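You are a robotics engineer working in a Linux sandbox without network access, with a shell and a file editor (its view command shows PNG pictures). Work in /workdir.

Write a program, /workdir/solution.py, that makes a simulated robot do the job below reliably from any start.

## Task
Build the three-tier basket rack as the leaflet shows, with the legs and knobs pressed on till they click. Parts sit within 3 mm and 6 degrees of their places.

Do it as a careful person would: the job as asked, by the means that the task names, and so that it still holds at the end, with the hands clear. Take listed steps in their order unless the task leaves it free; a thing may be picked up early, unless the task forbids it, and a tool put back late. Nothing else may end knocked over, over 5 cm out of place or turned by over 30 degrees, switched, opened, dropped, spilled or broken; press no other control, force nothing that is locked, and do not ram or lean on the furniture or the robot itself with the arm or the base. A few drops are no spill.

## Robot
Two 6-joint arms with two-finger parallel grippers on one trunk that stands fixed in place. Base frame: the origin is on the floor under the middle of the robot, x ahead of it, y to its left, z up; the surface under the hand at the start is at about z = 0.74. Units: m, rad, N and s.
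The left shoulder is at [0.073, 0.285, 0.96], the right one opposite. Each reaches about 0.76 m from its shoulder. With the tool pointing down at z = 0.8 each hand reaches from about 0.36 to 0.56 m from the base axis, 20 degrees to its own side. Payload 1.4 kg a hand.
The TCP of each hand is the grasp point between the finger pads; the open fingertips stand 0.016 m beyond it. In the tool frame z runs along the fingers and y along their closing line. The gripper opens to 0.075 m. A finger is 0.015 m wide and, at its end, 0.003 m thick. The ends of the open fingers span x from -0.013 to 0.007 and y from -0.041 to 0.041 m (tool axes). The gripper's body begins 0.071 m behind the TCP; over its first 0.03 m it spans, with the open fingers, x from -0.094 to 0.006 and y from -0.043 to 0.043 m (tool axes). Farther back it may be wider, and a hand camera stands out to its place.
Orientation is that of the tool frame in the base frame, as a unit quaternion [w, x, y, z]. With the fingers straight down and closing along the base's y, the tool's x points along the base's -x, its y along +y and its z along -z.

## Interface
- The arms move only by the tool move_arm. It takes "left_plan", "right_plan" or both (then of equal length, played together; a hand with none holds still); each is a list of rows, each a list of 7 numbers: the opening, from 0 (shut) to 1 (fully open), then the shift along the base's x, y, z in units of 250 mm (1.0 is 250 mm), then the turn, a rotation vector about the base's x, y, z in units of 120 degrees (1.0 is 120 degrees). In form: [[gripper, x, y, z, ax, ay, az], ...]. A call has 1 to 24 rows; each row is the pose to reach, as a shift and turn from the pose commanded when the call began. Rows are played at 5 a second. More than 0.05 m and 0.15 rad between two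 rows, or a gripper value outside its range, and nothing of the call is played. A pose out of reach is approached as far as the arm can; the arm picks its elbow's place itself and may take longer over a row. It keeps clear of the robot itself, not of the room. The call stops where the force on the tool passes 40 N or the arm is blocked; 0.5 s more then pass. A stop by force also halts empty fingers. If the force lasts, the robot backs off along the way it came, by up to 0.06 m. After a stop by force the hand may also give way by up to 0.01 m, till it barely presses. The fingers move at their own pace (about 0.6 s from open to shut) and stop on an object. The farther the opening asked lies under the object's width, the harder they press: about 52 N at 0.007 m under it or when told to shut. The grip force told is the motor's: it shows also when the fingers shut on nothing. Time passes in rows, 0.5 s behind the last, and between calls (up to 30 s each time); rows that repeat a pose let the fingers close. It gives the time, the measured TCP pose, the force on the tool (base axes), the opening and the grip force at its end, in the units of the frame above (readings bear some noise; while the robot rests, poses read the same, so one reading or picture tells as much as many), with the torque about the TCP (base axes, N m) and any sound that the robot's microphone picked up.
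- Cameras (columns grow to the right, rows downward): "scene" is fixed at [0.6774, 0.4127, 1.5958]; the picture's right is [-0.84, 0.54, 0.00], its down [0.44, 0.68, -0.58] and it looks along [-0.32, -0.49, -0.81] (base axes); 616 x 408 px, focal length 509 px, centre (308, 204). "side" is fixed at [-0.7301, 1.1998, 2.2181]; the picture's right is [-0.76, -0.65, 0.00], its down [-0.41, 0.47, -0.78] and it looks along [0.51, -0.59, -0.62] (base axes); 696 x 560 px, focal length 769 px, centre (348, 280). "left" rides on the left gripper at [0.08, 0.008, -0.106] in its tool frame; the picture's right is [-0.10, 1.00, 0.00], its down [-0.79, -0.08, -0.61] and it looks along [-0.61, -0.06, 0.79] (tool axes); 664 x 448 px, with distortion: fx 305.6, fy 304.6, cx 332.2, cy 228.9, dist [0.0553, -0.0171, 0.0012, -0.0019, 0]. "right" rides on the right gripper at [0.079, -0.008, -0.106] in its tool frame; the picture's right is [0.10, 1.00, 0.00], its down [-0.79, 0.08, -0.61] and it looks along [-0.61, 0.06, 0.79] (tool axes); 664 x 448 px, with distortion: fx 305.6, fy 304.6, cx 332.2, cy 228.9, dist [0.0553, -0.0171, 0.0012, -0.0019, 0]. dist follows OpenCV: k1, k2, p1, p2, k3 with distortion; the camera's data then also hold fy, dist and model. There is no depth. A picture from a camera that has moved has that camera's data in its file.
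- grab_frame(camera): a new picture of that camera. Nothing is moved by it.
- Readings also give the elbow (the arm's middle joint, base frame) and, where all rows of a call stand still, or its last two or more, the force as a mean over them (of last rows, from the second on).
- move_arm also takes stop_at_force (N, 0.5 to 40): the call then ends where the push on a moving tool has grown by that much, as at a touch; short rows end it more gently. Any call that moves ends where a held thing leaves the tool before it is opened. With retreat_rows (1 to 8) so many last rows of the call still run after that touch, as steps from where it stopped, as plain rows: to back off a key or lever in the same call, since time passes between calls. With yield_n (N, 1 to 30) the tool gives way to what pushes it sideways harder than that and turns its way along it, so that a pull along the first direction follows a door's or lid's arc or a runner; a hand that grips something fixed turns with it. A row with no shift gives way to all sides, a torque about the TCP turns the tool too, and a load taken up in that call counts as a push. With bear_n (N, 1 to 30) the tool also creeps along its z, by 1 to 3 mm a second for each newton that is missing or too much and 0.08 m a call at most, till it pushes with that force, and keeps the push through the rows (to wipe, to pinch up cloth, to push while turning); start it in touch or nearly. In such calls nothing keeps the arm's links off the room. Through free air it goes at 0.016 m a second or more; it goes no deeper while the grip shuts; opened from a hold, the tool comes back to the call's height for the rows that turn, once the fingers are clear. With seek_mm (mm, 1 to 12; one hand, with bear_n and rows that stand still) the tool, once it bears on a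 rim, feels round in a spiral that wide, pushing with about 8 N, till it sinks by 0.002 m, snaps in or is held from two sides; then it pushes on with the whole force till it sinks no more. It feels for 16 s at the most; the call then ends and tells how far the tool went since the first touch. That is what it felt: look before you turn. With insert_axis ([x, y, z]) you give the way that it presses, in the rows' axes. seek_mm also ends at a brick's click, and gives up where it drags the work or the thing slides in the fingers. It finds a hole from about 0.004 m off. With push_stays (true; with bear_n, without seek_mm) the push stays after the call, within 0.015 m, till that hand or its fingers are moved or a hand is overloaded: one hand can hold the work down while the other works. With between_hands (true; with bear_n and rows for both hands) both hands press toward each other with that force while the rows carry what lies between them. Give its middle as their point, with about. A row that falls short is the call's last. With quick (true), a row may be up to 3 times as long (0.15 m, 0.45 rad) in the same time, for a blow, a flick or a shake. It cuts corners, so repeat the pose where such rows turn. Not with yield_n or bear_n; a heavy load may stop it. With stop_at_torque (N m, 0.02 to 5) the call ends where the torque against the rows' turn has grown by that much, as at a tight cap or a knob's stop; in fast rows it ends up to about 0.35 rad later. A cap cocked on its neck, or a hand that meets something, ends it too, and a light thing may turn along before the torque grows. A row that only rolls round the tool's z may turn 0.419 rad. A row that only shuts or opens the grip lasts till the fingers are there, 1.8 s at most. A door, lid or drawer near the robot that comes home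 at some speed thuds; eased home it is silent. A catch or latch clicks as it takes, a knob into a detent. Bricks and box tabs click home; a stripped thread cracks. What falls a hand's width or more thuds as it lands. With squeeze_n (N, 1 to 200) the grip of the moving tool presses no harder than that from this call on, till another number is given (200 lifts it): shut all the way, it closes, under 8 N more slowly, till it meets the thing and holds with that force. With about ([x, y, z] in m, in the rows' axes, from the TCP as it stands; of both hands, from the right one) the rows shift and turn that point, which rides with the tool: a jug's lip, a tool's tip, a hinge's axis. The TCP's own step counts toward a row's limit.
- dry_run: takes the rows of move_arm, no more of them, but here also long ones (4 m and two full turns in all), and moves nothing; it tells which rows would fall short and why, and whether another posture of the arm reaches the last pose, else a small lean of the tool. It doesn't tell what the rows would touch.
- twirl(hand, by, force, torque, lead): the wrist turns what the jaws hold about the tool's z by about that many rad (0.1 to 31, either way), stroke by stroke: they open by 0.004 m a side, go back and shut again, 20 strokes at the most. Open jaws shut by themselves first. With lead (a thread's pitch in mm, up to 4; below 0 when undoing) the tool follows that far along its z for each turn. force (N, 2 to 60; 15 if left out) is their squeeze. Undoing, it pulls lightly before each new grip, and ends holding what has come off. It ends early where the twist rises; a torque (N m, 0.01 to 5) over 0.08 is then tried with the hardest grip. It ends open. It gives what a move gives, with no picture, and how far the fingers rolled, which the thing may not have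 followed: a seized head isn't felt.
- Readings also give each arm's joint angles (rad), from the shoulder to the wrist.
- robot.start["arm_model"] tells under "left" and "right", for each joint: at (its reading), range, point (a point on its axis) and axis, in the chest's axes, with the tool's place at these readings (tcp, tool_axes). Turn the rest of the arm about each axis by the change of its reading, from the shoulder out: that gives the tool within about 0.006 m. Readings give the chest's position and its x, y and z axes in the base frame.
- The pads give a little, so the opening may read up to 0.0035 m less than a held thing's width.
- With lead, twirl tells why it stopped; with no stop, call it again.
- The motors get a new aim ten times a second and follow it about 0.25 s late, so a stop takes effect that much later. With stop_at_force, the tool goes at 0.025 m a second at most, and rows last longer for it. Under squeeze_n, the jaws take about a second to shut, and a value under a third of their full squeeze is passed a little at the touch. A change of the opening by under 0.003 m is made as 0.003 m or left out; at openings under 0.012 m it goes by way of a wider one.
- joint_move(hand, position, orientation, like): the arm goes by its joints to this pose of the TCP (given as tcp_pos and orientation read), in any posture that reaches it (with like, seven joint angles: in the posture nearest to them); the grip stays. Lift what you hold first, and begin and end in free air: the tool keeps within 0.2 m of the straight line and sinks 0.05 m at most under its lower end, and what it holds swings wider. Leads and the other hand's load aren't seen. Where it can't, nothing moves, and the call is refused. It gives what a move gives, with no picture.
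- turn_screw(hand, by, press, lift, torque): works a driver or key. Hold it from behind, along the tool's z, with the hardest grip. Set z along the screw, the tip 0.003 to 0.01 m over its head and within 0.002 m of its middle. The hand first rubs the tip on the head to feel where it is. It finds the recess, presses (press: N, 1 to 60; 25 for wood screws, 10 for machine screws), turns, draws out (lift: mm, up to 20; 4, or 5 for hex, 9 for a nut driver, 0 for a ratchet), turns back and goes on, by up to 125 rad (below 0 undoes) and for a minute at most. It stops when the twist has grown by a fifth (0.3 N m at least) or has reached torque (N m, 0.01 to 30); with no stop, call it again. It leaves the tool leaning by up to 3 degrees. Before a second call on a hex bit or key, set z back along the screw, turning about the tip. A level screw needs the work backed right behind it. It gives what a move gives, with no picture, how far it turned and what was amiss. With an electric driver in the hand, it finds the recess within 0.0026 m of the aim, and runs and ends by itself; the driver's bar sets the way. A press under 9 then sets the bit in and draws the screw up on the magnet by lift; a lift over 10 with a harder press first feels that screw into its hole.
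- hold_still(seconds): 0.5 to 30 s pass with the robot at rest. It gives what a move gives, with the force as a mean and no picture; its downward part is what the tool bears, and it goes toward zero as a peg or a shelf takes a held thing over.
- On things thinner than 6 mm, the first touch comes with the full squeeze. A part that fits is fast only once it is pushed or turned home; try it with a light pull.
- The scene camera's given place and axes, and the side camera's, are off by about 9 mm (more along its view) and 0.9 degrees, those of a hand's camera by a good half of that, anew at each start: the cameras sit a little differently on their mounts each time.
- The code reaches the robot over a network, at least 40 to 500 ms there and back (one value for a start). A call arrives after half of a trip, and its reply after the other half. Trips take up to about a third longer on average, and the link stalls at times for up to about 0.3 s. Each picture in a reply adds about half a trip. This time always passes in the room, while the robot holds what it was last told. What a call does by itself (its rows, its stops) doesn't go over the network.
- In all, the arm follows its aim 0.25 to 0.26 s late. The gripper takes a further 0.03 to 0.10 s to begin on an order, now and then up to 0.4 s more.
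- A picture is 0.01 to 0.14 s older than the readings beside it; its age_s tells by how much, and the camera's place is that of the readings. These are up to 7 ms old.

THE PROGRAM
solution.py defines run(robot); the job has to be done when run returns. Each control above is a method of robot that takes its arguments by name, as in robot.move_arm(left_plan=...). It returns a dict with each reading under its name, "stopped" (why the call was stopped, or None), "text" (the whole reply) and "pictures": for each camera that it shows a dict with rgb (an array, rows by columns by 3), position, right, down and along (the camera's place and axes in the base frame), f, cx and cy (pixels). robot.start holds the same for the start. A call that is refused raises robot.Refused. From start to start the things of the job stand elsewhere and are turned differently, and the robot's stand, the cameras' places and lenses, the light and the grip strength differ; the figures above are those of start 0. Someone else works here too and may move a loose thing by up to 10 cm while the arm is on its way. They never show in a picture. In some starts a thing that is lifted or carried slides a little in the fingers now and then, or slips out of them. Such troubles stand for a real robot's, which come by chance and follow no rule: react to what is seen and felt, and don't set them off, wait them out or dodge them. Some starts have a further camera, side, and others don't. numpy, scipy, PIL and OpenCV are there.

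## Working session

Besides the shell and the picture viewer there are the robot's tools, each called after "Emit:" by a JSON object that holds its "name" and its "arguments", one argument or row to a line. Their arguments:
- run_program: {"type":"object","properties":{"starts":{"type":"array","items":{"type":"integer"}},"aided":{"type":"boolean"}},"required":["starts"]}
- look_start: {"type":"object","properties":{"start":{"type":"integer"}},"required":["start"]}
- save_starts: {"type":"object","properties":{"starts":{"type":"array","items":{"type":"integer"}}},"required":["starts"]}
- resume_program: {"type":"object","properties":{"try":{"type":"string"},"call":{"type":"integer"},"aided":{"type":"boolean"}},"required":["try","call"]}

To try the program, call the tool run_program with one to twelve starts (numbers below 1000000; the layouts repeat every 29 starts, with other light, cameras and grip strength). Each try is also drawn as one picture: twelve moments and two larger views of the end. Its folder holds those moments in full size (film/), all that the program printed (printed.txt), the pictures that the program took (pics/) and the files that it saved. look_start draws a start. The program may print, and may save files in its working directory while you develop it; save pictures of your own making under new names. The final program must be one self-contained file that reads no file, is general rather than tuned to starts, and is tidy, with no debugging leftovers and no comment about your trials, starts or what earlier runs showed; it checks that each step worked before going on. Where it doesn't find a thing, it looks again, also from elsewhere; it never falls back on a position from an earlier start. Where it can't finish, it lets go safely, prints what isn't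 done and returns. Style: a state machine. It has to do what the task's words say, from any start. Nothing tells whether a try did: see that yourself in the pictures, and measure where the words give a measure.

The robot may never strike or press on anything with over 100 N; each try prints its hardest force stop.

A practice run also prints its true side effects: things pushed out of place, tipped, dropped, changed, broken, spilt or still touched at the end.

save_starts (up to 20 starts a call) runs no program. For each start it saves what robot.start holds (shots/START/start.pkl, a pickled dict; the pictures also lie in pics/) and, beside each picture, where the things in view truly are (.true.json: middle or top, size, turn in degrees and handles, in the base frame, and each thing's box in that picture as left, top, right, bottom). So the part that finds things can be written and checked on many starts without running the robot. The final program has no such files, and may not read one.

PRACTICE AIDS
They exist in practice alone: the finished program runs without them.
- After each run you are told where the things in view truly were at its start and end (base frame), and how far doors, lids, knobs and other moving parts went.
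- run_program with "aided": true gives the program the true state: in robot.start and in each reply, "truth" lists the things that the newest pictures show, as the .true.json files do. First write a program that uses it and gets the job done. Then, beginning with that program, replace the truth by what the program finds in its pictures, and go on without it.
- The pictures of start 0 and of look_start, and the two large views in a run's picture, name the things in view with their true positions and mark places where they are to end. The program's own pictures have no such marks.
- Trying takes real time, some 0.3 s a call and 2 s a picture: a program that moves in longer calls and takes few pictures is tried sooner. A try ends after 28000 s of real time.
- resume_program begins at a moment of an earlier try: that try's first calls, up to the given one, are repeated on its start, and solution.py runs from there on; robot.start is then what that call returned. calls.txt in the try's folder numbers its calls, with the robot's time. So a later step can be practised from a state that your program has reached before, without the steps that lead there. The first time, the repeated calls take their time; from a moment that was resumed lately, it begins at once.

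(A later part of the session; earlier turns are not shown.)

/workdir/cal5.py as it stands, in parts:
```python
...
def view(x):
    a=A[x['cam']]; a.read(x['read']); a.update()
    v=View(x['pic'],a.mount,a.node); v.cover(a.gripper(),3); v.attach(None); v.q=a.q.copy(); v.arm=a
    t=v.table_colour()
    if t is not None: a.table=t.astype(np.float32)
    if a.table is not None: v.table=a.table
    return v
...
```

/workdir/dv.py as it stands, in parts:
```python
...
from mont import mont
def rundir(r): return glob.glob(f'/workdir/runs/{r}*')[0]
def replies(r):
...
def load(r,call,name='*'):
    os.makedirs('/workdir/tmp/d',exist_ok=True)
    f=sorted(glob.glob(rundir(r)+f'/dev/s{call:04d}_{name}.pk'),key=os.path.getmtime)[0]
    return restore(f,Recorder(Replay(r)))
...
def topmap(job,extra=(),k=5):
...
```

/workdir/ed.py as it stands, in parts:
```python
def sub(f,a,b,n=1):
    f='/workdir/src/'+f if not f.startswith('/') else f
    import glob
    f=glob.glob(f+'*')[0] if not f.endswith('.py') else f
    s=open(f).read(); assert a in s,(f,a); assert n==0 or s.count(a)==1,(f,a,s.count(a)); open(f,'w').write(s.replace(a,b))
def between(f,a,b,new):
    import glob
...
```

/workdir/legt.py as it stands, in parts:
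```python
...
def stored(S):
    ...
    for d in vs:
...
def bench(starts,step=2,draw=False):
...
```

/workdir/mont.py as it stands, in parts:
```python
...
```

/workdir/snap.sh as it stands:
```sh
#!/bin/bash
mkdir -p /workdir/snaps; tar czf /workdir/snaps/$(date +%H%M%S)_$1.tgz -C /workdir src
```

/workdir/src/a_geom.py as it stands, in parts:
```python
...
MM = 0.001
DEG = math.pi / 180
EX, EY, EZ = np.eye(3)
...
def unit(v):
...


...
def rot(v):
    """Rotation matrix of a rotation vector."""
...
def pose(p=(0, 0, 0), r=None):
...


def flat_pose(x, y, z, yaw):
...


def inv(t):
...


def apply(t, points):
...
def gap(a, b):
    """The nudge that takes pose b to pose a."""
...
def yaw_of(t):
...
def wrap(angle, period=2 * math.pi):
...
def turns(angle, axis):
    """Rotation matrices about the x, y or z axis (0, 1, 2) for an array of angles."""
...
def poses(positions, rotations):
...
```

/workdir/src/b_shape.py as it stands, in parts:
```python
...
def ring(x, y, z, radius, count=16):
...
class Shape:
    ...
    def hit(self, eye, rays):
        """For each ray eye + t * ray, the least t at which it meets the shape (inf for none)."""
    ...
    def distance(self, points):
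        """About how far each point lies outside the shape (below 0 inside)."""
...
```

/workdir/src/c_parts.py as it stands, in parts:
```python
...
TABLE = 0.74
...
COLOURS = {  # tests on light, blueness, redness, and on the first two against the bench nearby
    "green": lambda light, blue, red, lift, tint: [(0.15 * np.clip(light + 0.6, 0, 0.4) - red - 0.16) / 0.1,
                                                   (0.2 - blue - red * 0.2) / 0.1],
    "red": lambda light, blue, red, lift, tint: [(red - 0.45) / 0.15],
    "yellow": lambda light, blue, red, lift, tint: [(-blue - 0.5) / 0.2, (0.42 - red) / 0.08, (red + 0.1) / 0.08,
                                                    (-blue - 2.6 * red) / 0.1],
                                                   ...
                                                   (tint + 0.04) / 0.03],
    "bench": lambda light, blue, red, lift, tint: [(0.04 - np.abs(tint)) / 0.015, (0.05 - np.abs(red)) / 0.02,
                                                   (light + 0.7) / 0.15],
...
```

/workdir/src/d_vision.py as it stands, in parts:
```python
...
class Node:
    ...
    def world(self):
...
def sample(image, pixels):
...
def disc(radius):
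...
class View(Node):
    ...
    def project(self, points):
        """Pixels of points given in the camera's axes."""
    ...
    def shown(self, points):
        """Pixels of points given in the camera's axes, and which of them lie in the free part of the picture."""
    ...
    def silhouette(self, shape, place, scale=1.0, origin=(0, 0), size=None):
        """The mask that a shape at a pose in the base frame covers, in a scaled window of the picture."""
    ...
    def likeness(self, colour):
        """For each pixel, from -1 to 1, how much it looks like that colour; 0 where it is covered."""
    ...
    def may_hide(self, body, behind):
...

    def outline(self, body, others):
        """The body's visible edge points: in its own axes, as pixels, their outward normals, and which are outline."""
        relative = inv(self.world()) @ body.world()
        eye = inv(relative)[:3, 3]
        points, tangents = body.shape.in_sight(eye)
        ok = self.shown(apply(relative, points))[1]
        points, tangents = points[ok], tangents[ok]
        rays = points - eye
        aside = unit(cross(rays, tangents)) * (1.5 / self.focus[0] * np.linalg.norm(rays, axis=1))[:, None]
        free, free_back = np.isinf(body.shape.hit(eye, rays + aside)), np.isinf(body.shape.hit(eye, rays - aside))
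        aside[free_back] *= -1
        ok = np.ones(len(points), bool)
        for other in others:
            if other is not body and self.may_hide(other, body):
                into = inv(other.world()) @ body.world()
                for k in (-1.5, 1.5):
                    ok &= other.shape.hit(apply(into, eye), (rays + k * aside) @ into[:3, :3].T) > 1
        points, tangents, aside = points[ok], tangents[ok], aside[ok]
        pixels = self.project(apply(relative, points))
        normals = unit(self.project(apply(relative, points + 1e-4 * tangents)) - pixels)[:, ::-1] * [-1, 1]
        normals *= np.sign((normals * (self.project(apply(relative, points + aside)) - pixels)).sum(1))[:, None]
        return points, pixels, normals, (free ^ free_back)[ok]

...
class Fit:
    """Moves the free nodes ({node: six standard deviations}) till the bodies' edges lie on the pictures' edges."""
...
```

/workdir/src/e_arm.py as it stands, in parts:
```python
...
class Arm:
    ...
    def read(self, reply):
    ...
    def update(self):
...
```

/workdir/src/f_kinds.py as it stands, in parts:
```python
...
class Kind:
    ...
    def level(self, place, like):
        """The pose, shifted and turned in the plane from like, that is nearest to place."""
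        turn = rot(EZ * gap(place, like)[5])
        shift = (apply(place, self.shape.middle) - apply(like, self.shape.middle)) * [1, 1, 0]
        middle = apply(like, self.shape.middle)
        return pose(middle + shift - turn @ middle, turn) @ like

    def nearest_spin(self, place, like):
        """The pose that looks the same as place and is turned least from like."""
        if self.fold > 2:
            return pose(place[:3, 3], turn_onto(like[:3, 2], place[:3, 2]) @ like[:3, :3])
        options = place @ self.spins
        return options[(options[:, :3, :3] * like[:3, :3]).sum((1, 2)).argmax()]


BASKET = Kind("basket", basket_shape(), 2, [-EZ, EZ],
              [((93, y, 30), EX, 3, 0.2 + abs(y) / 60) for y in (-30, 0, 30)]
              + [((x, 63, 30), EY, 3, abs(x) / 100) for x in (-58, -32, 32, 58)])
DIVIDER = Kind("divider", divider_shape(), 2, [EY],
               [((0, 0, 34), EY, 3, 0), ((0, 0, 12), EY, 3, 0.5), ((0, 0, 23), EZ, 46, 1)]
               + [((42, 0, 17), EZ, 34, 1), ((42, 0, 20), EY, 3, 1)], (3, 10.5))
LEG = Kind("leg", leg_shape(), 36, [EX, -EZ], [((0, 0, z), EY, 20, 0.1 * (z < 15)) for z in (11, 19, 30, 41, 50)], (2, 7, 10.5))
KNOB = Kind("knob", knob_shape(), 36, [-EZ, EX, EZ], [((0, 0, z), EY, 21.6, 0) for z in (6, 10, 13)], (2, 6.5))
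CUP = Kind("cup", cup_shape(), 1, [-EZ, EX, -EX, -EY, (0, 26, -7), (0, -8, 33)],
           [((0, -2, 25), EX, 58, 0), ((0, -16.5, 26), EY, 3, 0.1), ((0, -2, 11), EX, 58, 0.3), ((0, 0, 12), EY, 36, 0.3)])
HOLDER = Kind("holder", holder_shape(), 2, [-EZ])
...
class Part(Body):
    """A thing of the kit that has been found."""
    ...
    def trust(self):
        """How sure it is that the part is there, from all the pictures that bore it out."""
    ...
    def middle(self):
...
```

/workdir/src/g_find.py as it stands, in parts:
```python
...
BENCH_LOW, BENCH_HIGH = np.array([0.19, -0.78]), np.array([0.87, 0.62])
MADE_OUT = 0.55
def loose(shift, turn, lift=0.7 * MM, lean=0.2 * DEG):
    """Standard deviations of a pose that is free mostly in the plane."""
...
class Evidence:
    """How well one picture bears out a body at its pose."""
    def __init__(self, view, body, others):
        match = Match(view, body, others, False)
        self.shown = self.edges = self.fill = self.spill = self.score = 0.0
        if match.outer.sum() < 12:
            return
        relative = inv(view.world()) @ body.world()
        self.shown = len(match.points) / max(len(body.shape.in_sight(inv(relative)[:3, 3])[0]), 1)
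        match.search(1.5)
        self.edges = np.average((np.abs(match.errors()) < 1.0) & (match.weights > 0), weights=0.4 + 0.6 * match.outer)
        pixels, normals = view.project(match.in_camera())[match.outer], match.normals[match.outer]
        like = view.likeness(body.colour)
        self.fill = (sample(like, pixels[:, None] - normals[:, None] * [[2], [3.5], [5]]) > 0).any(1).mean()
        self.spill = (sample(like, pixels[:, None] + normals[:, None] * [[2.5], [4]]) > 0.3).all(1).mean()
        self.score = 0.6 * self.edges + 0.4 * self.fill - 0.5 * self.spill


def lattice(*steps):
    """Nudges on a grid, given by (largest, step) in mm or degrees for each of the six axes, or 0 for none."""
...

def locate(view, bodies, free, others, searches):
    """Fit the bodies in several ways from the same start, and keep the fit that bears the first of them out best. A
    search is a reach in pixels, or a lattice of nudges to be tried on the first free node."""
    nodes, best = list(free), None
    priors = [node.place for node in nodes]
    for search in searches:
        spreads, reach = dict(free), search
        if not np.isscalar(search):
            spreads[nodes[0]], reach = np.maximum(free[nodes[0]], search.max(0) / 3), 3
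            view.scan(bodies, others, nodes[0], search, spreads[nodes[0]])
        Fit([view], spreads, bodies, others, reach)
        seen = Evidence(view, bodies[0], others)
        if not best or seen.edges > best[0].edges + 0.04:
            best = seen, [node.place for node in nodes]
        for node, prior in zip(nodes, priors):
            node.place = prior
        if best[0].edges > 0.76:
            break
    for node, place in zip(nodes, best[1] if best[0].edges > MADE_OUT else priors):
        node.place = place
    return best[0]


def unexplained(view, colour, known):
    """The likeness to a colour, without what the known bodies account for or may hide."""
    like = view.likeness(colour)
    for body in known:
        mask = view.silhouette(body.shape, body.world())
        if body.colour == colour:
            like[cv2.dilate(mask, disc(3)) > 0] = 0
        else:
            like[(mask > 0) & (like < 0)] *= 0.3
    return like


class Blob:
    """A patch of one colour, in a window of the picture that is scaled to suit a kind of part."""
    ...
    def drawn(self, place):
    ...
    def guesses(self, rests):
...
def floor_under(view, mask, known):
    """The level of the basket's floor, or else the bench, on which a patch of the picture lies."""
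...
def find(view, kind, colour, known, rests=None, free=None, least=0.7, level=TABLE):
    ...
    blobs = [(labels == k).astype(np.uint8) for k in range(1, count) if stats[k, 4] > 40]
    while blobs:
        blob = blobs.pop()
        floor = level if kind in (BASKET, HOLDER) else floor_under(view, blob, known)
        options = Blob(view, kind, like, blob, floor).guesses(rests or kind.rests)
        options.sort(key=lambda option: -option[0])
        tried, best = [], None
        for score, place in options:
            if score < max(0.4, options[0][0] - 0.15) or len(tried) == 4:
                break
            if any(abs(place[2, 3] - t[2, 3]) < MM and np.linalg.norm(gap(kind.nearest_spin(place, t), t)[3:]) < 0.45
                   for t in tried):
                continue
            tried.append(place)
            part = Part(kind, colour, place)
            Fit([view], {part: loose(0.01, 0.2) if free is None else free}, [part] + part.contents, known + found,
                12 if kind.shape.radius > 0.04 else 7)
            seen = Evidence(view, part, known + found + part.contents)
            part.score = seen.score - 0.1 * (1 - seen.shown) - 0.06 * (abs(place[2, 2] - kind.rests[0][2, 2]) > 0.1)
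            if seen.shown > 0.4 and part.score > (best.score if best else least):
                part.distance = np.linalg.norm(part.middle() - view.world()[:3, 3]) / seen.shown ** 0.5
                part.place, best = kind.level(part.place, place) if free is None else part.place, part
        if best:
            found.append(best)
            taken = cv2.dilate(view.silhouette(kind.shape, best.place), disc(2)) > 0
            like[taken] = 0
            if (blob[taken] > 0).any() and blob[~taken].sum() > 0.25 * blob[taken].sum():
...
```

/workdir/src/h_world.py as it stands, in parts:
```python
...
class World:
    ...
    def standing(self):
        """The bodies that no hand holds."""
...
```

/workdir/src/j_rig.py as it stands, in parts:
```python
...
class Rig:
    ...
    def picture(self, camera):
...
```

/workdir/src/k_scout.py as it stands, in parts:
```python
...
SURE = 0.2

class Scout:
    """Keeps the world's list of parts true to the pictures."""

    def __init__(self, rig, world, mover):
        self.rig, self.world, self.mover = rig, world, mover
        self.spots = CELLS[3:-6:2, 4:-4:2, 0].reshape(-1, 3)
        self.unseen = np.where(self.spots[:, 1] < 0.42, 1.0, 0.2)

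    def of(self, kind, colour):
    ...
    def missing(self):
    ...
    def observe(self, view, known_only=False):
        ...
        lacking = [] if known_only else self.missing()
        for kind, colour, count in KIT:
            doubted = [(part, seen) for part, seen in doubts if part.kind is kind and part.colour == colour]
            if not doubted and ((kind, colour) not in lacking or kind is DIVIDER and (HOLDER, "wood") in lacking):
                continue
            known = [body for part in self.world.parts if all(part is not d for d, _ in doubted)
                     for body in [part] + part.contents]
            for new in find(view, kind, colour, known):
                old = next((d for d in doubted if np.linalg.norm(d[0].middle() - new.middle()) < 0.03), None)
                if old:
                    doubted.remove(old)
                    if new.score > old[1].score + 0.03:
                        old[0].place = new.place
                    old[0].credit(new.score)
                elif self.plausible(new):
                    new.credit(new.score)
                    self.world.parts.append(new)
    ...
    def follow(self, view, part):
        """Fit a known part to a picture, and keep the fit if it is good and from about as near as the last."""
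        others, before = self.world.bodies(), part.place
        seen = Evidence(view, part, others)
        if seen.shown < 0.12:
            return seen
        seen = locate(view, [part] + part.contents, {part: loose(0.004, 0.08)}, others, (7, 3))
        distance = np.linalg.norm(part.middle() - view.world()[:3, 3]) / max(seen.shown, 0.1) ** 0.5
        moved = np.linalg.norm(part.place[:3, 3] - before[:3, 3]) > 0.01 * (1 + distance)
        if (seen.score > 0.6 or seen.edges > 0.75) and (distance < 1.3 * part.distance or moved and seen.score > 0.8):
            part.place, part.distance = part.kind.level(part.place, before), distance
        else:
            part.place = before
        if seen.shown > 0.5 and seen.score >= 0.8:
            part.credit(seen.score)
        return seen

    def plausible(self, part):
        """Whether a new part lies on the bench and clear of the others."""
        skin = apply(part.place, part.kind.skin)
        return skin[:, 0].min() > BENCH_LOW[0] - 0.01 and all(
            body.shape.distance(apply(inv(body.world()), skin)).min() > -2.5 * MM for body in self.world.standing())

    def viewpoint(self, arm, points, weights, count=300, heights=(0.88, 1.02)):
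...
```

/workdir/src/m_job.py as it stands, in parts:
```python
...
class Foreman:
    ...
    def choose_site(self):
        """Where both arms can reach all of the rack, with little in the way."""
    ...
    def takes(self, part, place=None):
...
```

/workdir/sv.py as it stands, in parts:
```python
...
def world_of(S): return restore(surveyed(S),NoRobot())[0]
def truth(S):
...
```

View /workdir/tmp/a.png

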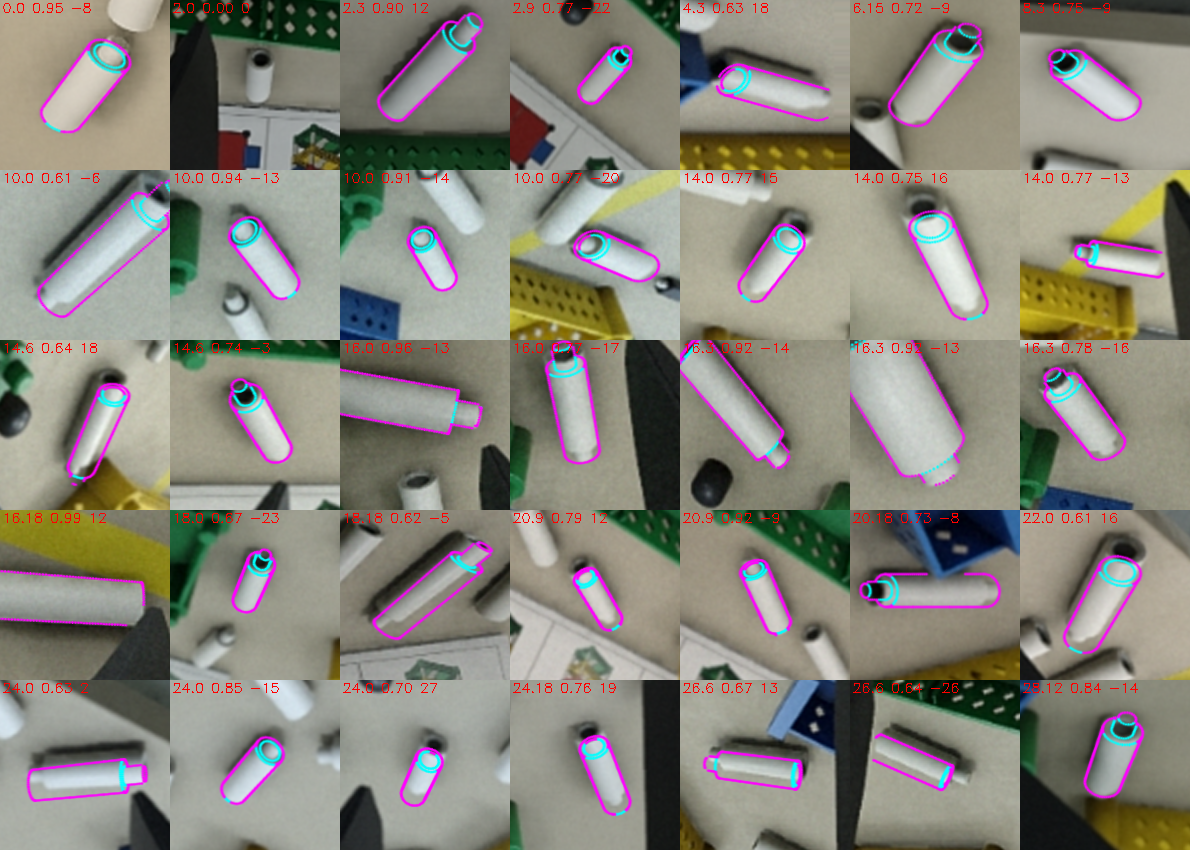

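```bash
cd /workdir && ./snap.sh before_legs >/dev/null; grep -n -A6 'def ring' src/*.py; cat > t6.py <<'E'
exec(open('legt.py').read())
COLOURS['dark']=lambda light,blue,red,lift,tint:[(-lift-PAR['dk'])/0.15]
PAR=dict(dk=0.4,hole=0.5,nz=0.4,we=0.35)
BACKS=np.vstack([ring(0,0,z*MM,(10 if z<60 else 5.5)*MM,14 if z<60 else 8) for z in list(range(2,60,4))+[63,66,69]])
MOUTH=np.vstack([ring(0,0,0,r*MM,8) for r in (1.5,3.5)])
ROLLS=lattice((24,2),(4,1.34),0,0,0,(8,4))
def shading(view,leg,others,nudges):
    place=leg.world(); eye=apply(inv(place),view.world()[:3,3])
    backs=BACKS[unit(BACKS*[1,1,0])@place[2,:3]>PAR['nz']]
    backs=backs[leg.shape.hit(eye,backs-eye)>1-0.0015/np.linalg.norm(eye)]
    for other in others:
        if other is not leg and view.may_hide(other,leg):
            into=inv(other.world())@place
            backs=backs[other.shape.hit(apply(into,eye),(backs-eye)@into[:3,:3].T)>1]
    backs=backs[view.shown(apply(inv(view.world())@place,backs))[1]]
    rim,_,normals,outer=view.outline(leg,others)
    rim,normals=rim[outer][::2],normals[outer][::2]
    frame=flat_pose(*leg.middle(),math.atan2(place[1,2],place[0,2]))
    places=frame@poses(nudges[:,:3],turns(nudges[:,5],2))@inv(frame)@place
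    if len(backs)<8 or len(rim)<8: return np.zeros(len(nudges)),places
    cams=inv(view.world())@places
    def like(colour,points,off=0):
        return sample(view.likeness(colour),view.project(points@np.swapaxes(cams[:,:3,:3],1,2)+cams[:,None,:3,3])+off).mean(1)
    facing=np.clip(-unit(eye)[2]*2-0.4,0,1)*PAR['hole']
    stud=np.clip(unit(eye)[2]*2-0.4,0,1)*PAR['hole']
    s=like('white',backs)-like('white',rim,2*normals)+facing*(like('dark',MOUTH)-1)/2-stud*(like('dark',MOUTH+0.0717*EZ)+1)/2
    return s/2,places
_Ev=Evidence
def find(view, kind, colour, known, rests=None, free=None, least=0.7, level=TABLE):
    found = []
    like = unexplained(view, colour, known)
    solid = cv2.morphologyEx((like > 0.3).astype(np.uint8), cv2.MORPH_CLOSE, disc(1))
    count, labels, stats, _ = cv2.connectedComponentsWithStats(solid)
    blobs = [(labels == k).astype(np.uint8) for k in range(1, count) if stats[k, 4] > 40]
    while blobs:
        blob = blobs.pop()
        floor = floor_under(view, blob, known)
        options = Blob(view, kind, like, blob, floor).guesses(rests or kind.rests[:1])
        options.sort(key=lambda option: -option[0])
        tried, best = [], None
        for score, place in options:
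            if score < max(0.4, options[0][0] - PAR.get('sp',0.2)) or len(tried) == 4:
                break
            if any(abs(place[2, 3] - t[2, 3]) < MM and np.linalg.norm(gap(kind.nearest_spin(place, t), t)[3:]) < 0.45 for t in tried):
                continue
            tried.append(place)
            part = Part(kind, colour, place)
            for _ in range(2):
                s,pl=shading(view,part,known+found,ROLLS); part.place=pl[(s-1e-4*np.abs(ROLLS/[MM,MM,1,1,1,DEG]).sum(1)).argmax()]
            Fit([view], {part: loose(PAR.get('fs',0.002), 0.05)}, [part], known + found, 3)
            seen = Evidence(view, part, known + found + part.contents)
            sh=shading(view,part,known+found,np.zeros((1,6)))[0][0]
            part.score = PAR['we']*seen.edges+(1-PAR['we'])*sh - 0.1 * (1 - seen.shown)
            if seen.shown > 0.4 and part.score > (best.score if best else least):
                part.place, best = kind.level(part.place, place) if free is None else part.place, part
        if best:
            found.append(best)
            taken = cv2.dilate(view.silhouette(kind.shape, best.place), disc(2)) > 0
            like[taken] = 0
            if (blob[taken] > 0).any() and blob[~taken].sum() > 0.25 * blob[taken].sum():
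                blobs.append(blob * ~taken)
    return sorted(found, key=lambda part: -part.score)
PAR.update(eval(sys.argv[1]) if len(sys.argv)>1 else {})
R,F=bench(range(0,29,2),3,lambda r:r[3]>0.6 and (abs(r[4])>15 or r[6]>12) or r[3]<0.65)
E
time python3 t6.py
```

```text
src/b_shape.py:3:def ring(x, y, z, radius, count=16):
src/b_shape.py-4-    a = np.arange(count) * 2 * math.pi / count
src/b_shape.py-5-    return np.stack([x + radius * np.cos(a), y + radius * np.sin(a), np.full(count, float(z))], 1)
src/b_shape.py-6-
src/b_shape.py-7-
src/b_shape.py-8-class Shape:
src/b_shape.py-9-    """A union of convex solids, upright cylinders and domes, with sample points on its edges (sizes in mm)."""
n 139 ms/view 532
 score>0.6: right 0.91 shifted 0.072 flipped 0.007 false 17
 score>0.7: right 0.91 shifted 0.072 flipped 0.007 false 6
 score>0.8: right 0.78 shifted 0.065 flipped 0.000 false 1
 none 0.01
real	0m47.475s
user	0m47.478s
sys	0m0.176s
```

View /workdir/tmp/a.png

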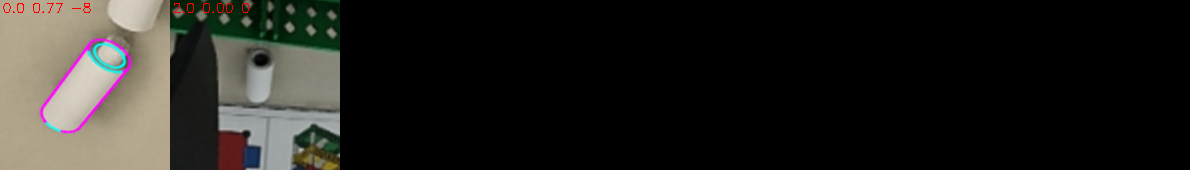

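```bash
cd /workdir && cat > e1.py <<'E'
from ed import *
sub('c_','''    "bench": lambda''','''    "dark": lambda light, blue, red, lift, tint: [(-lift - 0.4) / 0.15],
    "bench": lambda''')
sub('g_','''def unexplained(''','''LEG_SIDES = np.vstack([ring(0, 0, z * MM, (10 if z < 60 else 5.5) * MM, 14) for z in range(2, 72, 4)])
LEG_MOUTH = np.vstack([ring(0, 0, 0, radius * MM, 8) for radius in (1.5, 3.5)])
ROLLS = lattice((24, 2), (4, 4 / 3), 0, 0, 0, (8, 4))


def shading(view, leg, others, nudges):
    """The poses of a lying leg for nudges along, across and round it, and how well the picture has each white on
    top, dark in the socket and not white beyond its outline."""
    eye = apply(inv(leg.place), view.world()[:3, 3])
    top = LEG_SIDES[unit(LEG_SIDES * [1, 1, 0]) @ leg.place[2, :3] > 0.4]
    top = top[(leg.shape.hit(eye, top - eye) > 1 - 1.5 * MM / np.linalg.norm(eye)) & view.unhidden(leg, top, others)]
    top = top[view.shown(apply(inv(view.world()) @ leg.place, top))[1]]
    rim, _, normals, outer = view.outline(leg, others)
    frame = flat_pose(*leg.middle(), math.atan2(leg.place[1, 2], leg.place[0, 2]))
    places = frame @ poses(nudges[:, :3], turns(nudges[:, 5], 2)) @ inv(frame) @ leg.place
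    if len(top) < 8 or outer.sum() < 16:
        return places, np.zeros(len(places))
    cameras = inv(view.world()) @ places

    def share(colour, points, aside=0):
        pixels = view.project(points @ np.swapaxes(cameras[:, :3, :3], 1, 2) + cameras[:, None, :3, 3]) + aside
        return (1 + sample(view.likeness(colour), pixels).mean(1)) / 2

    socket, stud = np.clip(np.array([-1, 1]) * unit(eye)[2] / 2 - 0.1, 0, 0.25)
    return places, (share("white", top) - share("white", rim[outer][::2], 2 * normals[outer][::2])
                    - socket * (1 - share("dark", LEG_MOUTH)) - stud * share("dark", LEG_MOUTH + leg.shape.high * EZ))


def settle(view, part, others, free, searches):
    """Fit a loose part to a picture. A lying leg has too faint an outline, and is fitted by its shading, both ways round."""
    if part.kind is not LEG or abs(part.place[2, 2]) > 0.5:
        return locate(view, [part] + part.contents, {part: free}, others, searches)
    fits, over = [], pose(part.middle()) @ flat_pose(0, 0, 0, math.pi) @ pose(-part.middle())
    for part.place in (part.place, over @ part.place):
        for _ in range(2):
            places, scores = shading(view, part, others, ROLLS)
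            part.place = places[(scores - 0.1 * np.abs(ROLLS) @ [1, 1, 0, 0, 0, 0.05]).argmax()]
        Fit([view], {part: loose(2 * MM, 3 * DEG)}, [part], others, 3)
        seen = Evidence(view, part, others)
        seen.score = 0.35 * seen.edges + 0.65 * shading(view, part, others, np.zeros((1, 6)))[1][0]
        fits.append((seen, part.place))
    seen, part.place = fits[int(fits[1][0].score > fits[0][0].score + 0.01)]
    return seen


def unexplained(''')
sub('g_','''            Fit([view], {part: loose(0.01, 0.2) if free is None else free}, [part] + part.contents, known + found,
                12 if kind.shape.radius > 0.04 else 7)
            seen = Evidence(view, part, known + found + part.contents)
''','''            seen = settle(view, part, known + found + part.contents, loose(0.01, 0.2) if free is None else free,
                          (12 if kind.shape.radius > 0.04 else 7,))
''')
sub('g_','''part.place, best = kind.level(part.place, place) if free is None else part.place, part''','''part.place, best = kind.level(part.place, place) if free is None else part.place, part''')
sub('d_','''    def outline(self, body, others):''','''    def unhidden(self, body, points, others):
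        """Which points, given in a body's axes, none of the others hides."""
        eye, ok = apply(inv(body.world()), self.world()[:3, 3]), np.ones(len(points), bool)
        for other in others:
            if other is not body and self.may_hide(other, body):
                into = inv(other.world()) @ body.world()
                ok &= other.shape.hit(apply(into, eye), (points - eye) @ into[:3, :3].T) > 1
        return ok

    def outline(self, body, others):''')
between('d_','''        ok = np.ones(len(points), bool)
        for other in others:
            if other is not body and self.may_hide(other, body):
                into = inv(other.world()) @ body.world()
                for k''','''        points, tangents, aside = points[ok]''','''        ok = self.unhidden(body, np.vstack([points - 1.5 * aside, points + 1.5 * aside]), others).reshape(2, -1).all(0)
''')
sub('k_','''        seen = locate(view, [part] + part.contents, {part: loose(0.004, 0.08)}, others, (7, 3))''','''        seen = settle(view, part, others, loose(0.004, 0.08), (7, 3))''')
E
python3 e1.py; cat ed.py; grep -n -B2 -A12 'def outline' src/d_vision.py | head -40; sed -n '/def outline/,/return points, pixels/p' src/d_vision.py
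```

```text
def sub(f,a,b,n=1):
    f='/workdir/src/'+f if not f.startswith('/') else f
    import glob
    f=glob.glob(f+'*')[0] if not f.endswith('.py') else f
    s=open(f).read(); assert a in s,(f,a); assert n==0 or s.count(a)==1,(f,a,s.count(a)); open(f,'w').write(s.replace(a,b))
def between(f,a,b,new):
    import glob
    f=glob.glob('/workdir/src/'+f+'*')[0]
    s=open(f).read(); assert s.count(a)==1,(f,a,s.count(a)); i=s.index(a); j=s.index(b,i+1) if b else len(s); open(f,'w').write(s[:i]+new+s[j:])
191-        return ok
192-
193:    def outline(self, body, others):
194-        """The body's visible edge points: in its own axes, as pixels, their outward normals, and which are outline."""
195-        relative = inv(self.world()) @ body.world()
196-        eye = inv(relative)[:3, 3]
197-        points, tangents = body.shape.in_sight(eye)
198-        ok = self.shown(apply(relative, points))[1]
199-        points, tangents = points[ok], tangents[ok]
200-        rays = points - eye
201-        aside = unit(cross(rays, tangents)) * (1.5 / self.focus[0] * np.linalg.norm(rays, axis=1))[:, None]
202-        free, free_back = np.isinf(body.shape.hit(eye, rays + aside)), np.isinf(body.shape.hit(eye, rays - aside))
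203-        aside[free_back] *= -1
204-        ok = self.unhidden(body, np.vstack([points - 1.5 * aside, points + 1.5 * aside]), others).reshape(2, -1).all(0)
205-        points, tangents, aside = points[ok], tangents[ok], aside[ok]
    def outline(self, body, others):
        """The body's visible edge points: in its own axes, as pixels, their outward normals, and which are outline."""
        relative = inv(self.world()) @ body.world()
        eye = inv(relative)[:3, 3]
        points, tangents = body.shape.in_sight(eye)
        ok = self.shown(apply(relative, points))[1]
        points, tangents = points[ok], tangents[ok]
        rays = points - eye
        aside = unit(cross(rays, tangents)) * (1.5 / self.focus[0] * np.linalg.norm(rays, axis=1))[:, None]
        free, free_back = np.isinf(body.shape.hit(eye, rays + aside)), np.isinf(body.shape.hit(eye, rays - aside))
        aside[free_back] *= -1
        ok = self.unhidden(body, np.vstack([points - 1.5 * aside, points + 1.5 * aside]), others).reshape(2, -1).all(0)
        points, tangents, aside = points[ok], tangents[ok], aside[ok]
        pixels = self.project(apply(relative, points))
        normals = unit(self.project(apply(relative, points + 1e-4 * tangents)) - pixels)[:, ::-1] * [-1, 1]
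        normals *= np.sign((normals * (self.project(apply(relative, points + aside)) - pixels)).sum(1))[:, None]
        return points, pixels, normals, (free ^ free_back)[ok]
```

```bash
cd /workdir && cat > e1.py <<'E'
from ed import *
sub('g_','def locate(view, bodies, free, others, searches):','def locate(view, bodies, free, others, searches, least=MADE_OUT):')
sub('g_','best[1] if best[0].edges > MADE_OUT else priors','best[1] if best[0].edges >= least else priors')
sub('g_','{part: free}, others, searches)','{part: free}, others, searches, 0)')
sub('f_','turn = rot(EZ * gap(place, like)[5])','turn = rot(EZ * yaw_of(place @ inv(like)))')
sub('g_','options[0][0] - 0.15) or len(tried) == 4','options[0][0] - 0.18) or len(tried) == 4')
sub('g_','''            if any(abs(place[2, 3] - t[2, 3]) < MM and np.linalg.norm(gap(kind.nearest_spin(place, t), t)[3:]) < 0.45
                   for t in tried):
                continue
''','''            if any(kind.alike(place, other) for other in tried):
                continue
''')
sub('f_','''    def nearest_spin(''','''    def alike(self, place, like):
        """Whether a fit that starts from either of two resting poses would end the same."""
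        if self is LEG:
            return abs(place[:3, 2] @ like[:3, 2]) > 0.9
        return abs(place[2, 3] - like[2, 3]) < MM and np.linalg.norm(gap(self.nearest_spin(place, like), like)[3:]) < 0.45

    def nearest_spin(''')
# association of doubted parts
sub('k_','''old = next((d for d in doubted if np.linalg.norm(d[0].middle() - new.middle()) < 0.03), None)''','''old = next((d for d in doubted if overlap(d[0], new)), None)''')
sub('k_','''        skin = apply(part.place, part.kind.skin)
        return skin[:, 0].min() > BENCH_LOW[0] - 0.01 and all(
            body.shape.distance(apply(inv(body.world()), skin)).min() > -2.5 * MM for body in self.world.standing())
''','''        return (apply(part.place, part.kind.skin)[:, 0].min() > BENCH_LOW[0] - 0.01
                and min(np.linalg.norm((part.middle() - arm.foot)[:2]) for arm in self.rig.arms) < 0.68 + part.shape.radius
                and not any(overlap(body, part) for body in self.world.standing()))
''')
sub('k_','Whether a new part lies on the bench and clear of the others.','Whether a new part lies on the bench, about within reach and clear of the others.')
sub('k_','''class Scout:''','''def overlap(first, second):
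    """Whether two parts can't both be where they seem to be."""
    depth = -first.shape.distance(apply(inv(first.world()) @ second.world(), second.kind.skin)).min()
    return depth > 2.5 * MM or first.kind is second.kind and np.linalg.norm(first.middle() - second.middle()) < 0.4 * first.shape.radius


class Scout:''')
E
python3 e1.py; cat > t5.py <<'E'
exec(open('legt.py').read())
R,F=bench(range(int(sys.argv[1]),29,2),2,(lambda r:r[3]>0.6 and (abs(r[4])>16 or r[6]>12) or r[3]<0.72) if sys.argv[1]=='1' else None)
print([tuple(map(float,f)) for f in F if f[2]>.7])
E
(python3 t5.py 0 > tmp/o0.txt & python3 t5.py 1; wait; cat tmp/o0.txt)
```

```text
n 161 ms/view 663
 score>0.6: right 0.88 shifted 0.050 flipped 0.019 false 28
 score>0.7: right 0.87 shifted 0.050 flipped 0.019 false 18
 score>0.8: right 0.78 shifted 0.050 flipped 0.019 false 9
 none 0.05
[(1.0, 0.0, 0.9, 0.33, 0.16), (1.0, 0.0, 0.82, 0.55, 0.12), (1.0, 0.0, 0.76, 0.34, 0.34), (1.0, 0.0, 0.73, 0.41, 0.24), (1.0, 2.0, 0.87, 0.33, 0.16), (1.0, 2.0, 0.82, 0.75, -0.13), (1.0, 2.0, 0.82, 0.43, -0.23), (1.0, 2.0, 0.82, 0.55, 0.12), (1.0, 2.0, 0.77, 0.33, 0.34), (1.0, 2.0, 0.71, 0.36, 0.43), (1.0, 4.0, 0.96, 0.41, 0.24), (1.0, 4.0, 0.94, 0.33, 0.16), (1.0, 6.0, 0.93, 0.43, -0.23), (5.0, 12.0, 0.72, 0.88, 0.61), (7.0, 6.0, 0.75, 1.21, 0.27), (7.0, 12.0, 0.73, 0.72, -0.16), (23.0, 8.0, 0.73, 0.83, 0.03), (27.0, 6.0, 0.72, 0.81, 0.18)]
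n 219 ms/view 679
 score>0.6: right 0.90 shifted 0.087 flipped 0.005 false 27
 score>0.7: right 0.89 shifted 0.087 flipped 0.005 false 7
 score>0.8: right 0.78 shifted 0.078 flipped 0.005 false 1
 none 0.01
[(10.0, 2.0, 0.82, 0.75, -0.13), (16.0, 0.0, 0.75, 0.74, -0.23), (16.0, 18.0, 0.72, 0.32, 0.37), (24.0, 0.0, 0.72, 0.79, -0.05), (26.0, 0.0, 0.74, 0.56, 0.46), (28.0, 16.0, 0.79, 0.39, -0.43), (28.0, 18.0, 0.76, 0.72, -0.31)]
```

View /workdir/tmp/a.png

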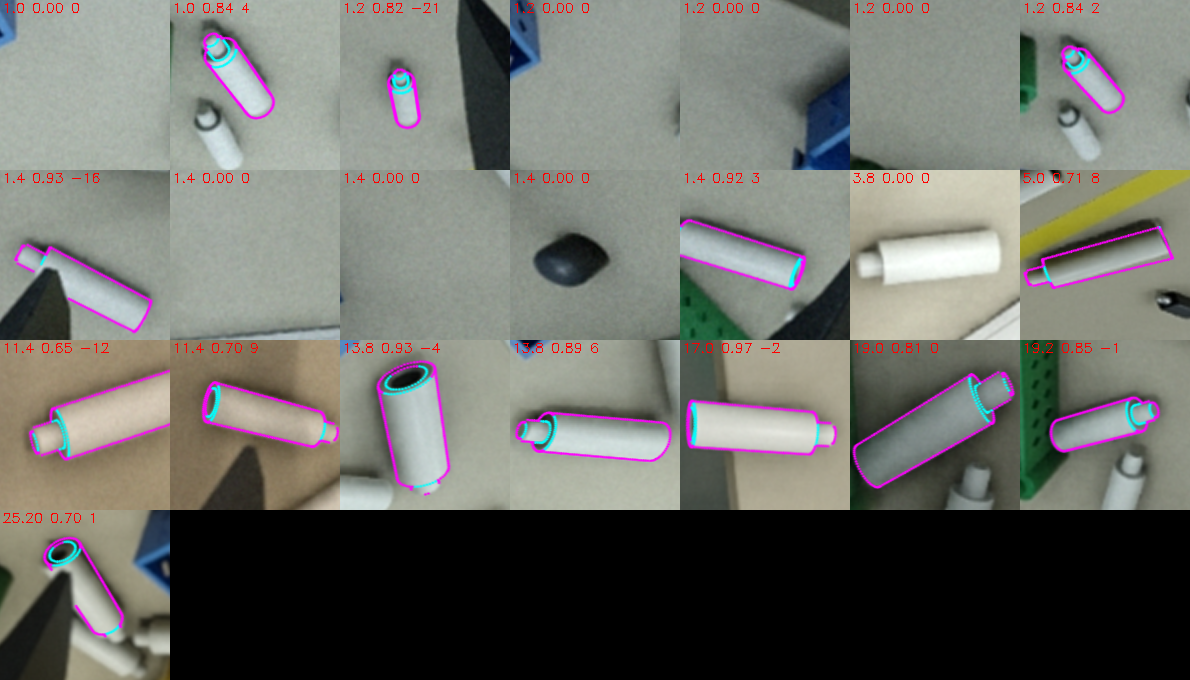

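```bash
cd /workdir && sed -i "s|def rundir(r): return glob.glob(f'/workdir/runs/{r}\*')\[0\]|def rundir(r): return sorted(glob.glob(f'/workdir/runs/{r}*'),key=len)[0]|" dv.py && grep -n 'def rundir' dv.py && cat > t7.py <<'E'
exec(open('legt.py').read())
V,B=stored(3); v=V[8]
a=np.hstack([v.rgb[...,::-1].astype(np.uint8),cv2.cvtColor(np.clip(128+100*v.likeness('white'),0,255).astype(np.uint8),cv2.COLOR_GRAY2BGR)])
ims=[]
for S in (10,12,28,27,26,8,13):
    V,B=stored(S); vs,bs=pickle.load(open(f'tmp/views/{S}.pk','rb'))
    H=[Part(HOLDER,'wood',p) for k,c,p,t in bs if k=='holder'][0]
    known=[b for b in B if b.kind not in (HOLDER,DIVIDER)]; s=f'{S}: '
    for k,v in enumerate(V):
        if v.shown(apply(inv(v.world()),H.middle()[None]))[1][0]:
            f=find(v,HOLDER,'wood',known,least=0.2)
            if f:
                e=Evidence(v,f[0],known+f[0].contents); s+=f'[{np.linalg.norm(H.middle()-v.world()[:3,3]):.2f} {f[0].score:.2f} e{e.edges:.2f} f{e.fill:.2f} s{e.spill:.2f}] '
                if f[0].score<0.8 and len(ims)<12: ims.append(cv2.getRectSubPix(drawn(v,f[:1]+f[0].contents,1.3,known),(220,220),tuple(map(float,1.3*v.project(apply(inv(v.world()),H.middle()))))))
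            else: s+='[none] '
    print(s)
ims+=[np.zeros((220,220,3),np.uint8)]*(12-len(ims))
cv2.imwrite('tmp/a.png',np.vstack([a[:,:1320],np.hstack(ims[:6]),np.hstack(ims[6:])]))
E
python3 t7.py
```

```text
5:def rundir(r): return sorted(glob.glob(f'/workdir/runs/{r}*'),key=len)[0]
10: [0.40 0.90 e0.93 f0.95 s0.00] 
12: [0.58 0.78 e0.75 f0.90 s0.00] [0.56 0.80 e0.75 f0.99 s0.02] [none] [0.25 0.84 e0.85 f0.96 s0.00] [0.27 0.83 e0.82 f0.95 s0.00] 
28: [0.37 0.76 e0.67 f0.95 s0.00] [none] [0.32 0.69 e0.54 f0.99 s0.00] [0.66 0.51 e0.53 f0.63 s0.00] [0.43 0.75 e0.58 f0.95 s0.00] 
27: [none] [0.57 0.82 e0.79 f0.92 s0.00] [0.32 0.40 e0.43 f0.87 s0.30] [0.33 0.84 e0.78 f1.00 s0.00] [0.25 0.85 e0.75 f1.00 s0.01] [0.40 0.86 e0.57 f0.96 s0.00] 
26: [0.35 0.66 e0.66 f0.73 s0.00] [0.36 0.86 e0.80 f0.99 s0.00] [0.29 0.77 e0.71 f1.00 s0.01] [0.27 0.75 e0.64 f0.99 s0.00] 
8: [0.55 0.49 e0.40 f0.76 s0.00] [0.62 0.92 e0.92 f0.99 s0.00] [0.38 0.83 e0.77 f0.98 s0.00] [0.37 0.23 e0.19 f0.52 s0.09] 
13: [0.53 0.90 e0.94 f0.98 s0.00] [0.41 0.89 e0.88 f0.98 s0.00] 
```

View /workdir/tmp/a.png

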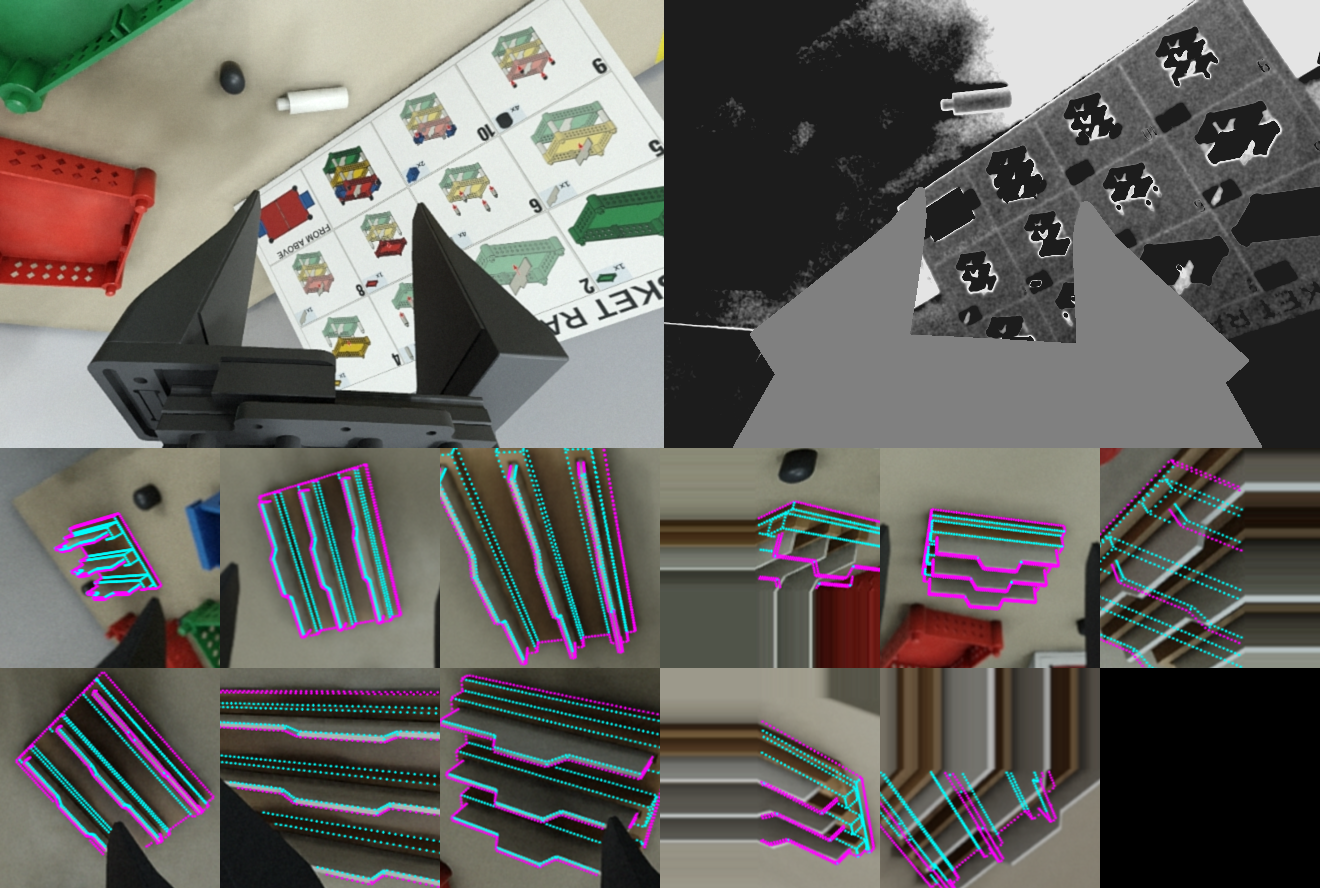

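```bash
cd /workdir && cat > e1.py <<'E'
from ed import *
sub('g_','''        self.score = 0.6 * self.edges + 0.4 * self.fill - 0.5 * self.spill
''','''        self.score = 0.6 * self.edges + 0.4 * self.fill - 0.5 * self.spill + 0.08 * (body.kind is HOLDER)
''')
E
python3 e1.py; cat >> sv.py <<'E'
def true_world(S):
    """surveyed world with legs put right by truth and false parts dropped"""
    job=world_of(S); W=job.world; T=truth(S)
    W.parts=[p for p in W.parts if p.trust()>=SURE or p.kind is HOLDER or (p.kind is KNOB and p.middle()[1]<0.3) or (p.kind is LEG and p.middle()[0]<0.76 and p.middle()[1]<0.5)]
    legs=[t for t in T if t['name']=='rack leg']
    if len(legs)==8:
        W.parts=[p for p in W.parts if p.kind is not LEG]
        for t in legs:
            rest=LEG.rests[0]; y0=math.atan2(rest[1,2],rest[0,2])
            W.parts.append(Part(LEG,'white',flat_pose(*t['centre'][:2],TABLE,t['yaw']*DEG-y0)@rest))
    knobs=sorted((p for p in W.parts if p.kind is KNOB),key=lambda p:-p.trust())
    W.parts=[p for p in W.parts if p not in knobs[4:]]
    for p in W.parts: p.credits=1.0
    return job
E
cat > t8.py <<'E'
exec(open('sv.py').read())
for S in range(29):
    job=true_world(S); W=job.world; F=job.foreman; allp=W.parts; s=''
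    miss=job.scout.missing()
    for p in allp:
        if p.kind is HOLDER: 
            bs=p.contents
        else: bs=[p]
        for b in bs:
            W.parts=[o for o in allp if o.kind is HOLDER]
            t=F.takes(b); m=b.middle(); arm=min(W.arms,key=lambda a:np.linalg.norm((m-a.foot)[:2])); r=(m-arm.foot)[:2]
            if not t:
                ang=wrap(math.atan2(b.place[1,2],b.place[0,2])-math.atan2(r[1],r[0]))/DEG if b.kind is LEG else 0
                s+=f' {b.kind.name}{m[:2]} r={np.linalg.norm(r):.3f} a={ang:.0f};'
    W.parts=allp
    print(S,[(k.name) for k,c in miss],s)
a=W.arms[0]; print(a.foot,a.lengths,a.offset,a.limits)
E
python3 t8.py
```

```text
0 [] 
1 []  leg[0.64 0.23] r=0.587 a=-101; leg[ 0.62 -0.09] r=0.603 a=-137;
2 [] 
3 []  leg[ 0.64 -0.14] r=0.604 a=-143;
4 [] 
5 []  cup[ 0.68 -0.22] r=0.622 a=0; leg[ 0.66 -0.06] r=0.643 a=-12;
6 [] 
7 [] 
8 []  cup[ 0.68 -0.13] r=0.644 a=0; leg[0.69 0.01] r=0.696 a=-119;
9 []  leg[ 0.65 -0.03] r=0.649 a=149;
10 []  knob[ 0.68 -0.05] r=0.664 a=0;
11 []  leg[0.69 0.02] r=0.696 a=173;
12 [] 
13 []  knob[ 0.69 -0.26] r=0.633 a=0;
14 []  cup[ 0.62 -0.01] r=0.630 a=0; leg[ 0.71 -0.21] r=0.654 a=29;
15 [] 
16 [] 
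17 []  knob[ 0.73 -0.23] r=0.670 a=0; leg[0.66 0.36] r=0.599 a=-96;
18 []  leg[0.68 0.04] r=0.668 a=-164; leg[ 0.66 -0.1 ] r=0.629 a=-35; leg[ 0.68 -0.03] r=0.674 a=-47;
19 [] 
20 []  leg[0.68 0.06] r=0.668 a=78; leg[ 0.65 -0.02] r=0.654 a=-155;
21 [] 
22 [] 
23 []  knob[ 0.74 -0.16] r=0.693 a=0; leg[0.72 0.08] r=0.693 a=-177; leg[0.62 0.07] r=0.608 a=-105; leg[ 0.74 -0.06] r=0.722 a=-120;
24 []  leg[0.72 0.42] r=0.672 a=117; leg[0.71 0.07] r=0.684 a=168;
25 []  leg[0.67 0.09] r=0.646 a=28;
26 [] 
27 []  leg[0.68 0.11] r=0.649 a=-6;
28 [] 
[0.06 0.3  0.96] [0.02 0.26 0.25 0.07] [0.04 0.   0.17] [[-3.02  2.58]
 [-1.54  2.06]
 [-0.21  2.81]
 [-1.3   1.78]
 [-1.54  1.54]
 [-2.06  2.06]]
```

```bash
cd /workdir && grep -n -A8 '^FINGER' src/c_parts.py | head -30; grep -n -A16 'def cup_shape' src/c_parts.py; sed -n '/def distance/,$p' src/b_shape.py; cat > t9.py <<'E'
exec(open('sv.py').read())
for k in (BASKET,DIVIDER,LEG,KNOB,CUP): print(k.name,len(k.grasps),len(k.skin),k.shape.radius)
ims=[]
for S in (23,20,18,8,24,14,11,9,12,17):
    job=true_world(S); job.foreman.choose_site(); im=topmap(job,k=4); cv2.putText(im,str(S),(5,20),0,.7,(0,0,255),2); ims.append(im)
cv2.imwrite('tmp/a.png',np.vstack([np.hstack(ims[i:i+2]) for i in range(0,10,2)]))
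E
python3 t9.py
```

```text
102:FINGER = np.array([(-62, -78.0, 7.7, 4.1, 26.2), (-50, -65.0, 7.56, 2.9, 21.28), (-40, -54.0, 7.45, 1.95, 17.18),
103-                   (-30, -43.25, 7.34, 1.0, 13.09), (-20, -32.65, 7.23, 0, 8.99), (-13, -28.15, 7.15, 0, 6.24),
104-                   (-5, -23.05, 7.07, 0, 4.84), (3, -17.75, 6.98, 0, 3.5), (10, -11.35, 6.9, 0, 2.31),
105-                   (13.6, -8.2, 6.75, 0, 1.7)])
106-
107-
108-def finger_shape(side):
109-    s = Shape(1.0)
110-    cuts = [[(x, side * y, z) for x, y in ((back, inner), (back, outer), (front, outer), (front, inner))]
--
138:FINGERS = {side: finger_shape(side) for side in (-1, 1)}
139-PALM = palm_shape()
140-TRUNK = trunk_shape()
79:def cup_shape(half=29.0, deep=18.0, wall=3.0, rim=36.8, top=44.6, reach=25.1, lip=3.0, low=25.8, under=41.6):
80-    s = Shape(2.0)
81-    s.box((-half, half), (-deep, wall - deep), (0, rim), edges=False)
82-    s.box((-half, half), (deep - wall, deep), (0, top), edges=False)
83-    for i in (-1, 1):
84-        s.box((i * half, i * (half - wall)), (-deep, deep), (0, rim), edges=False)
85-    s.box((-half, half), (-deep, deep), (0, wall), edges=False)
86-    s.box((-half, half), (deep - wall, reach), (under, top), edges=False)
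87-    s.box((-half, half), (reach - lip, reach), (low, top), edges=False)
88-    side = [(-deep, rim), (-deep, 0), (deep, 0), (deep, under), (reach - lip, under), (reach - lip, low), (reach, low),
89-            (reach, top), (deep - wall, top), (deep - wall, rim)]
90-    for k, (y, z) in enumerate(side):
91-        for x in (-half, half):
92-            s.line((x, y, z), (x, *side[k - 1]))
93-        s.line((-half, y, z), (half, y, z)) if k < 9 else None
94-    inner = half - wall
95-    s.line((-inner, wall - deep, rim), (inner, wall - deep, rim))
    def distance(self, points):
        """About how far each point lies outside the shape (below 0 inside)."""
        best = np.full(len(points), np.inf)
        for planes in self.hulls:
            depth = planes[:, :3] @ points.T + planes[:, 3:]
            most = depth.max(0)
            if len(planes) == 6:
                most = np.where(most > 0, np.sqrt((np.maximum(depth, 0) ** 2).sum(0)), most)
            best = np.minimum(best, most)
        for x, y, z0, z1, radius in self.cylinders:
            across = np.hypot(points[:, 0] - x, points[:, 1] - y) - radius
            along = np.maximum(z0 - points[:, 2], points[:, 2] - z1)
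            best = np.minimum(best, np.where((across > 0) & (along > 0), np.hypot(across, along),
                                             np.maximum(across, along)))
        for centre, radii in self.domes:
            best = np.minimum(best, (np.linalg.norm((points - centre) / radii, axis=1) - 1) * radii[2])
        return best


basket 70 192 0.12619770203930022
divider 576 44 0.06483525275650585
leg 537 82 0.03853858456144958
knob 198 82 0.019386212553231447
cup 154 166 0.04245812643063752
```

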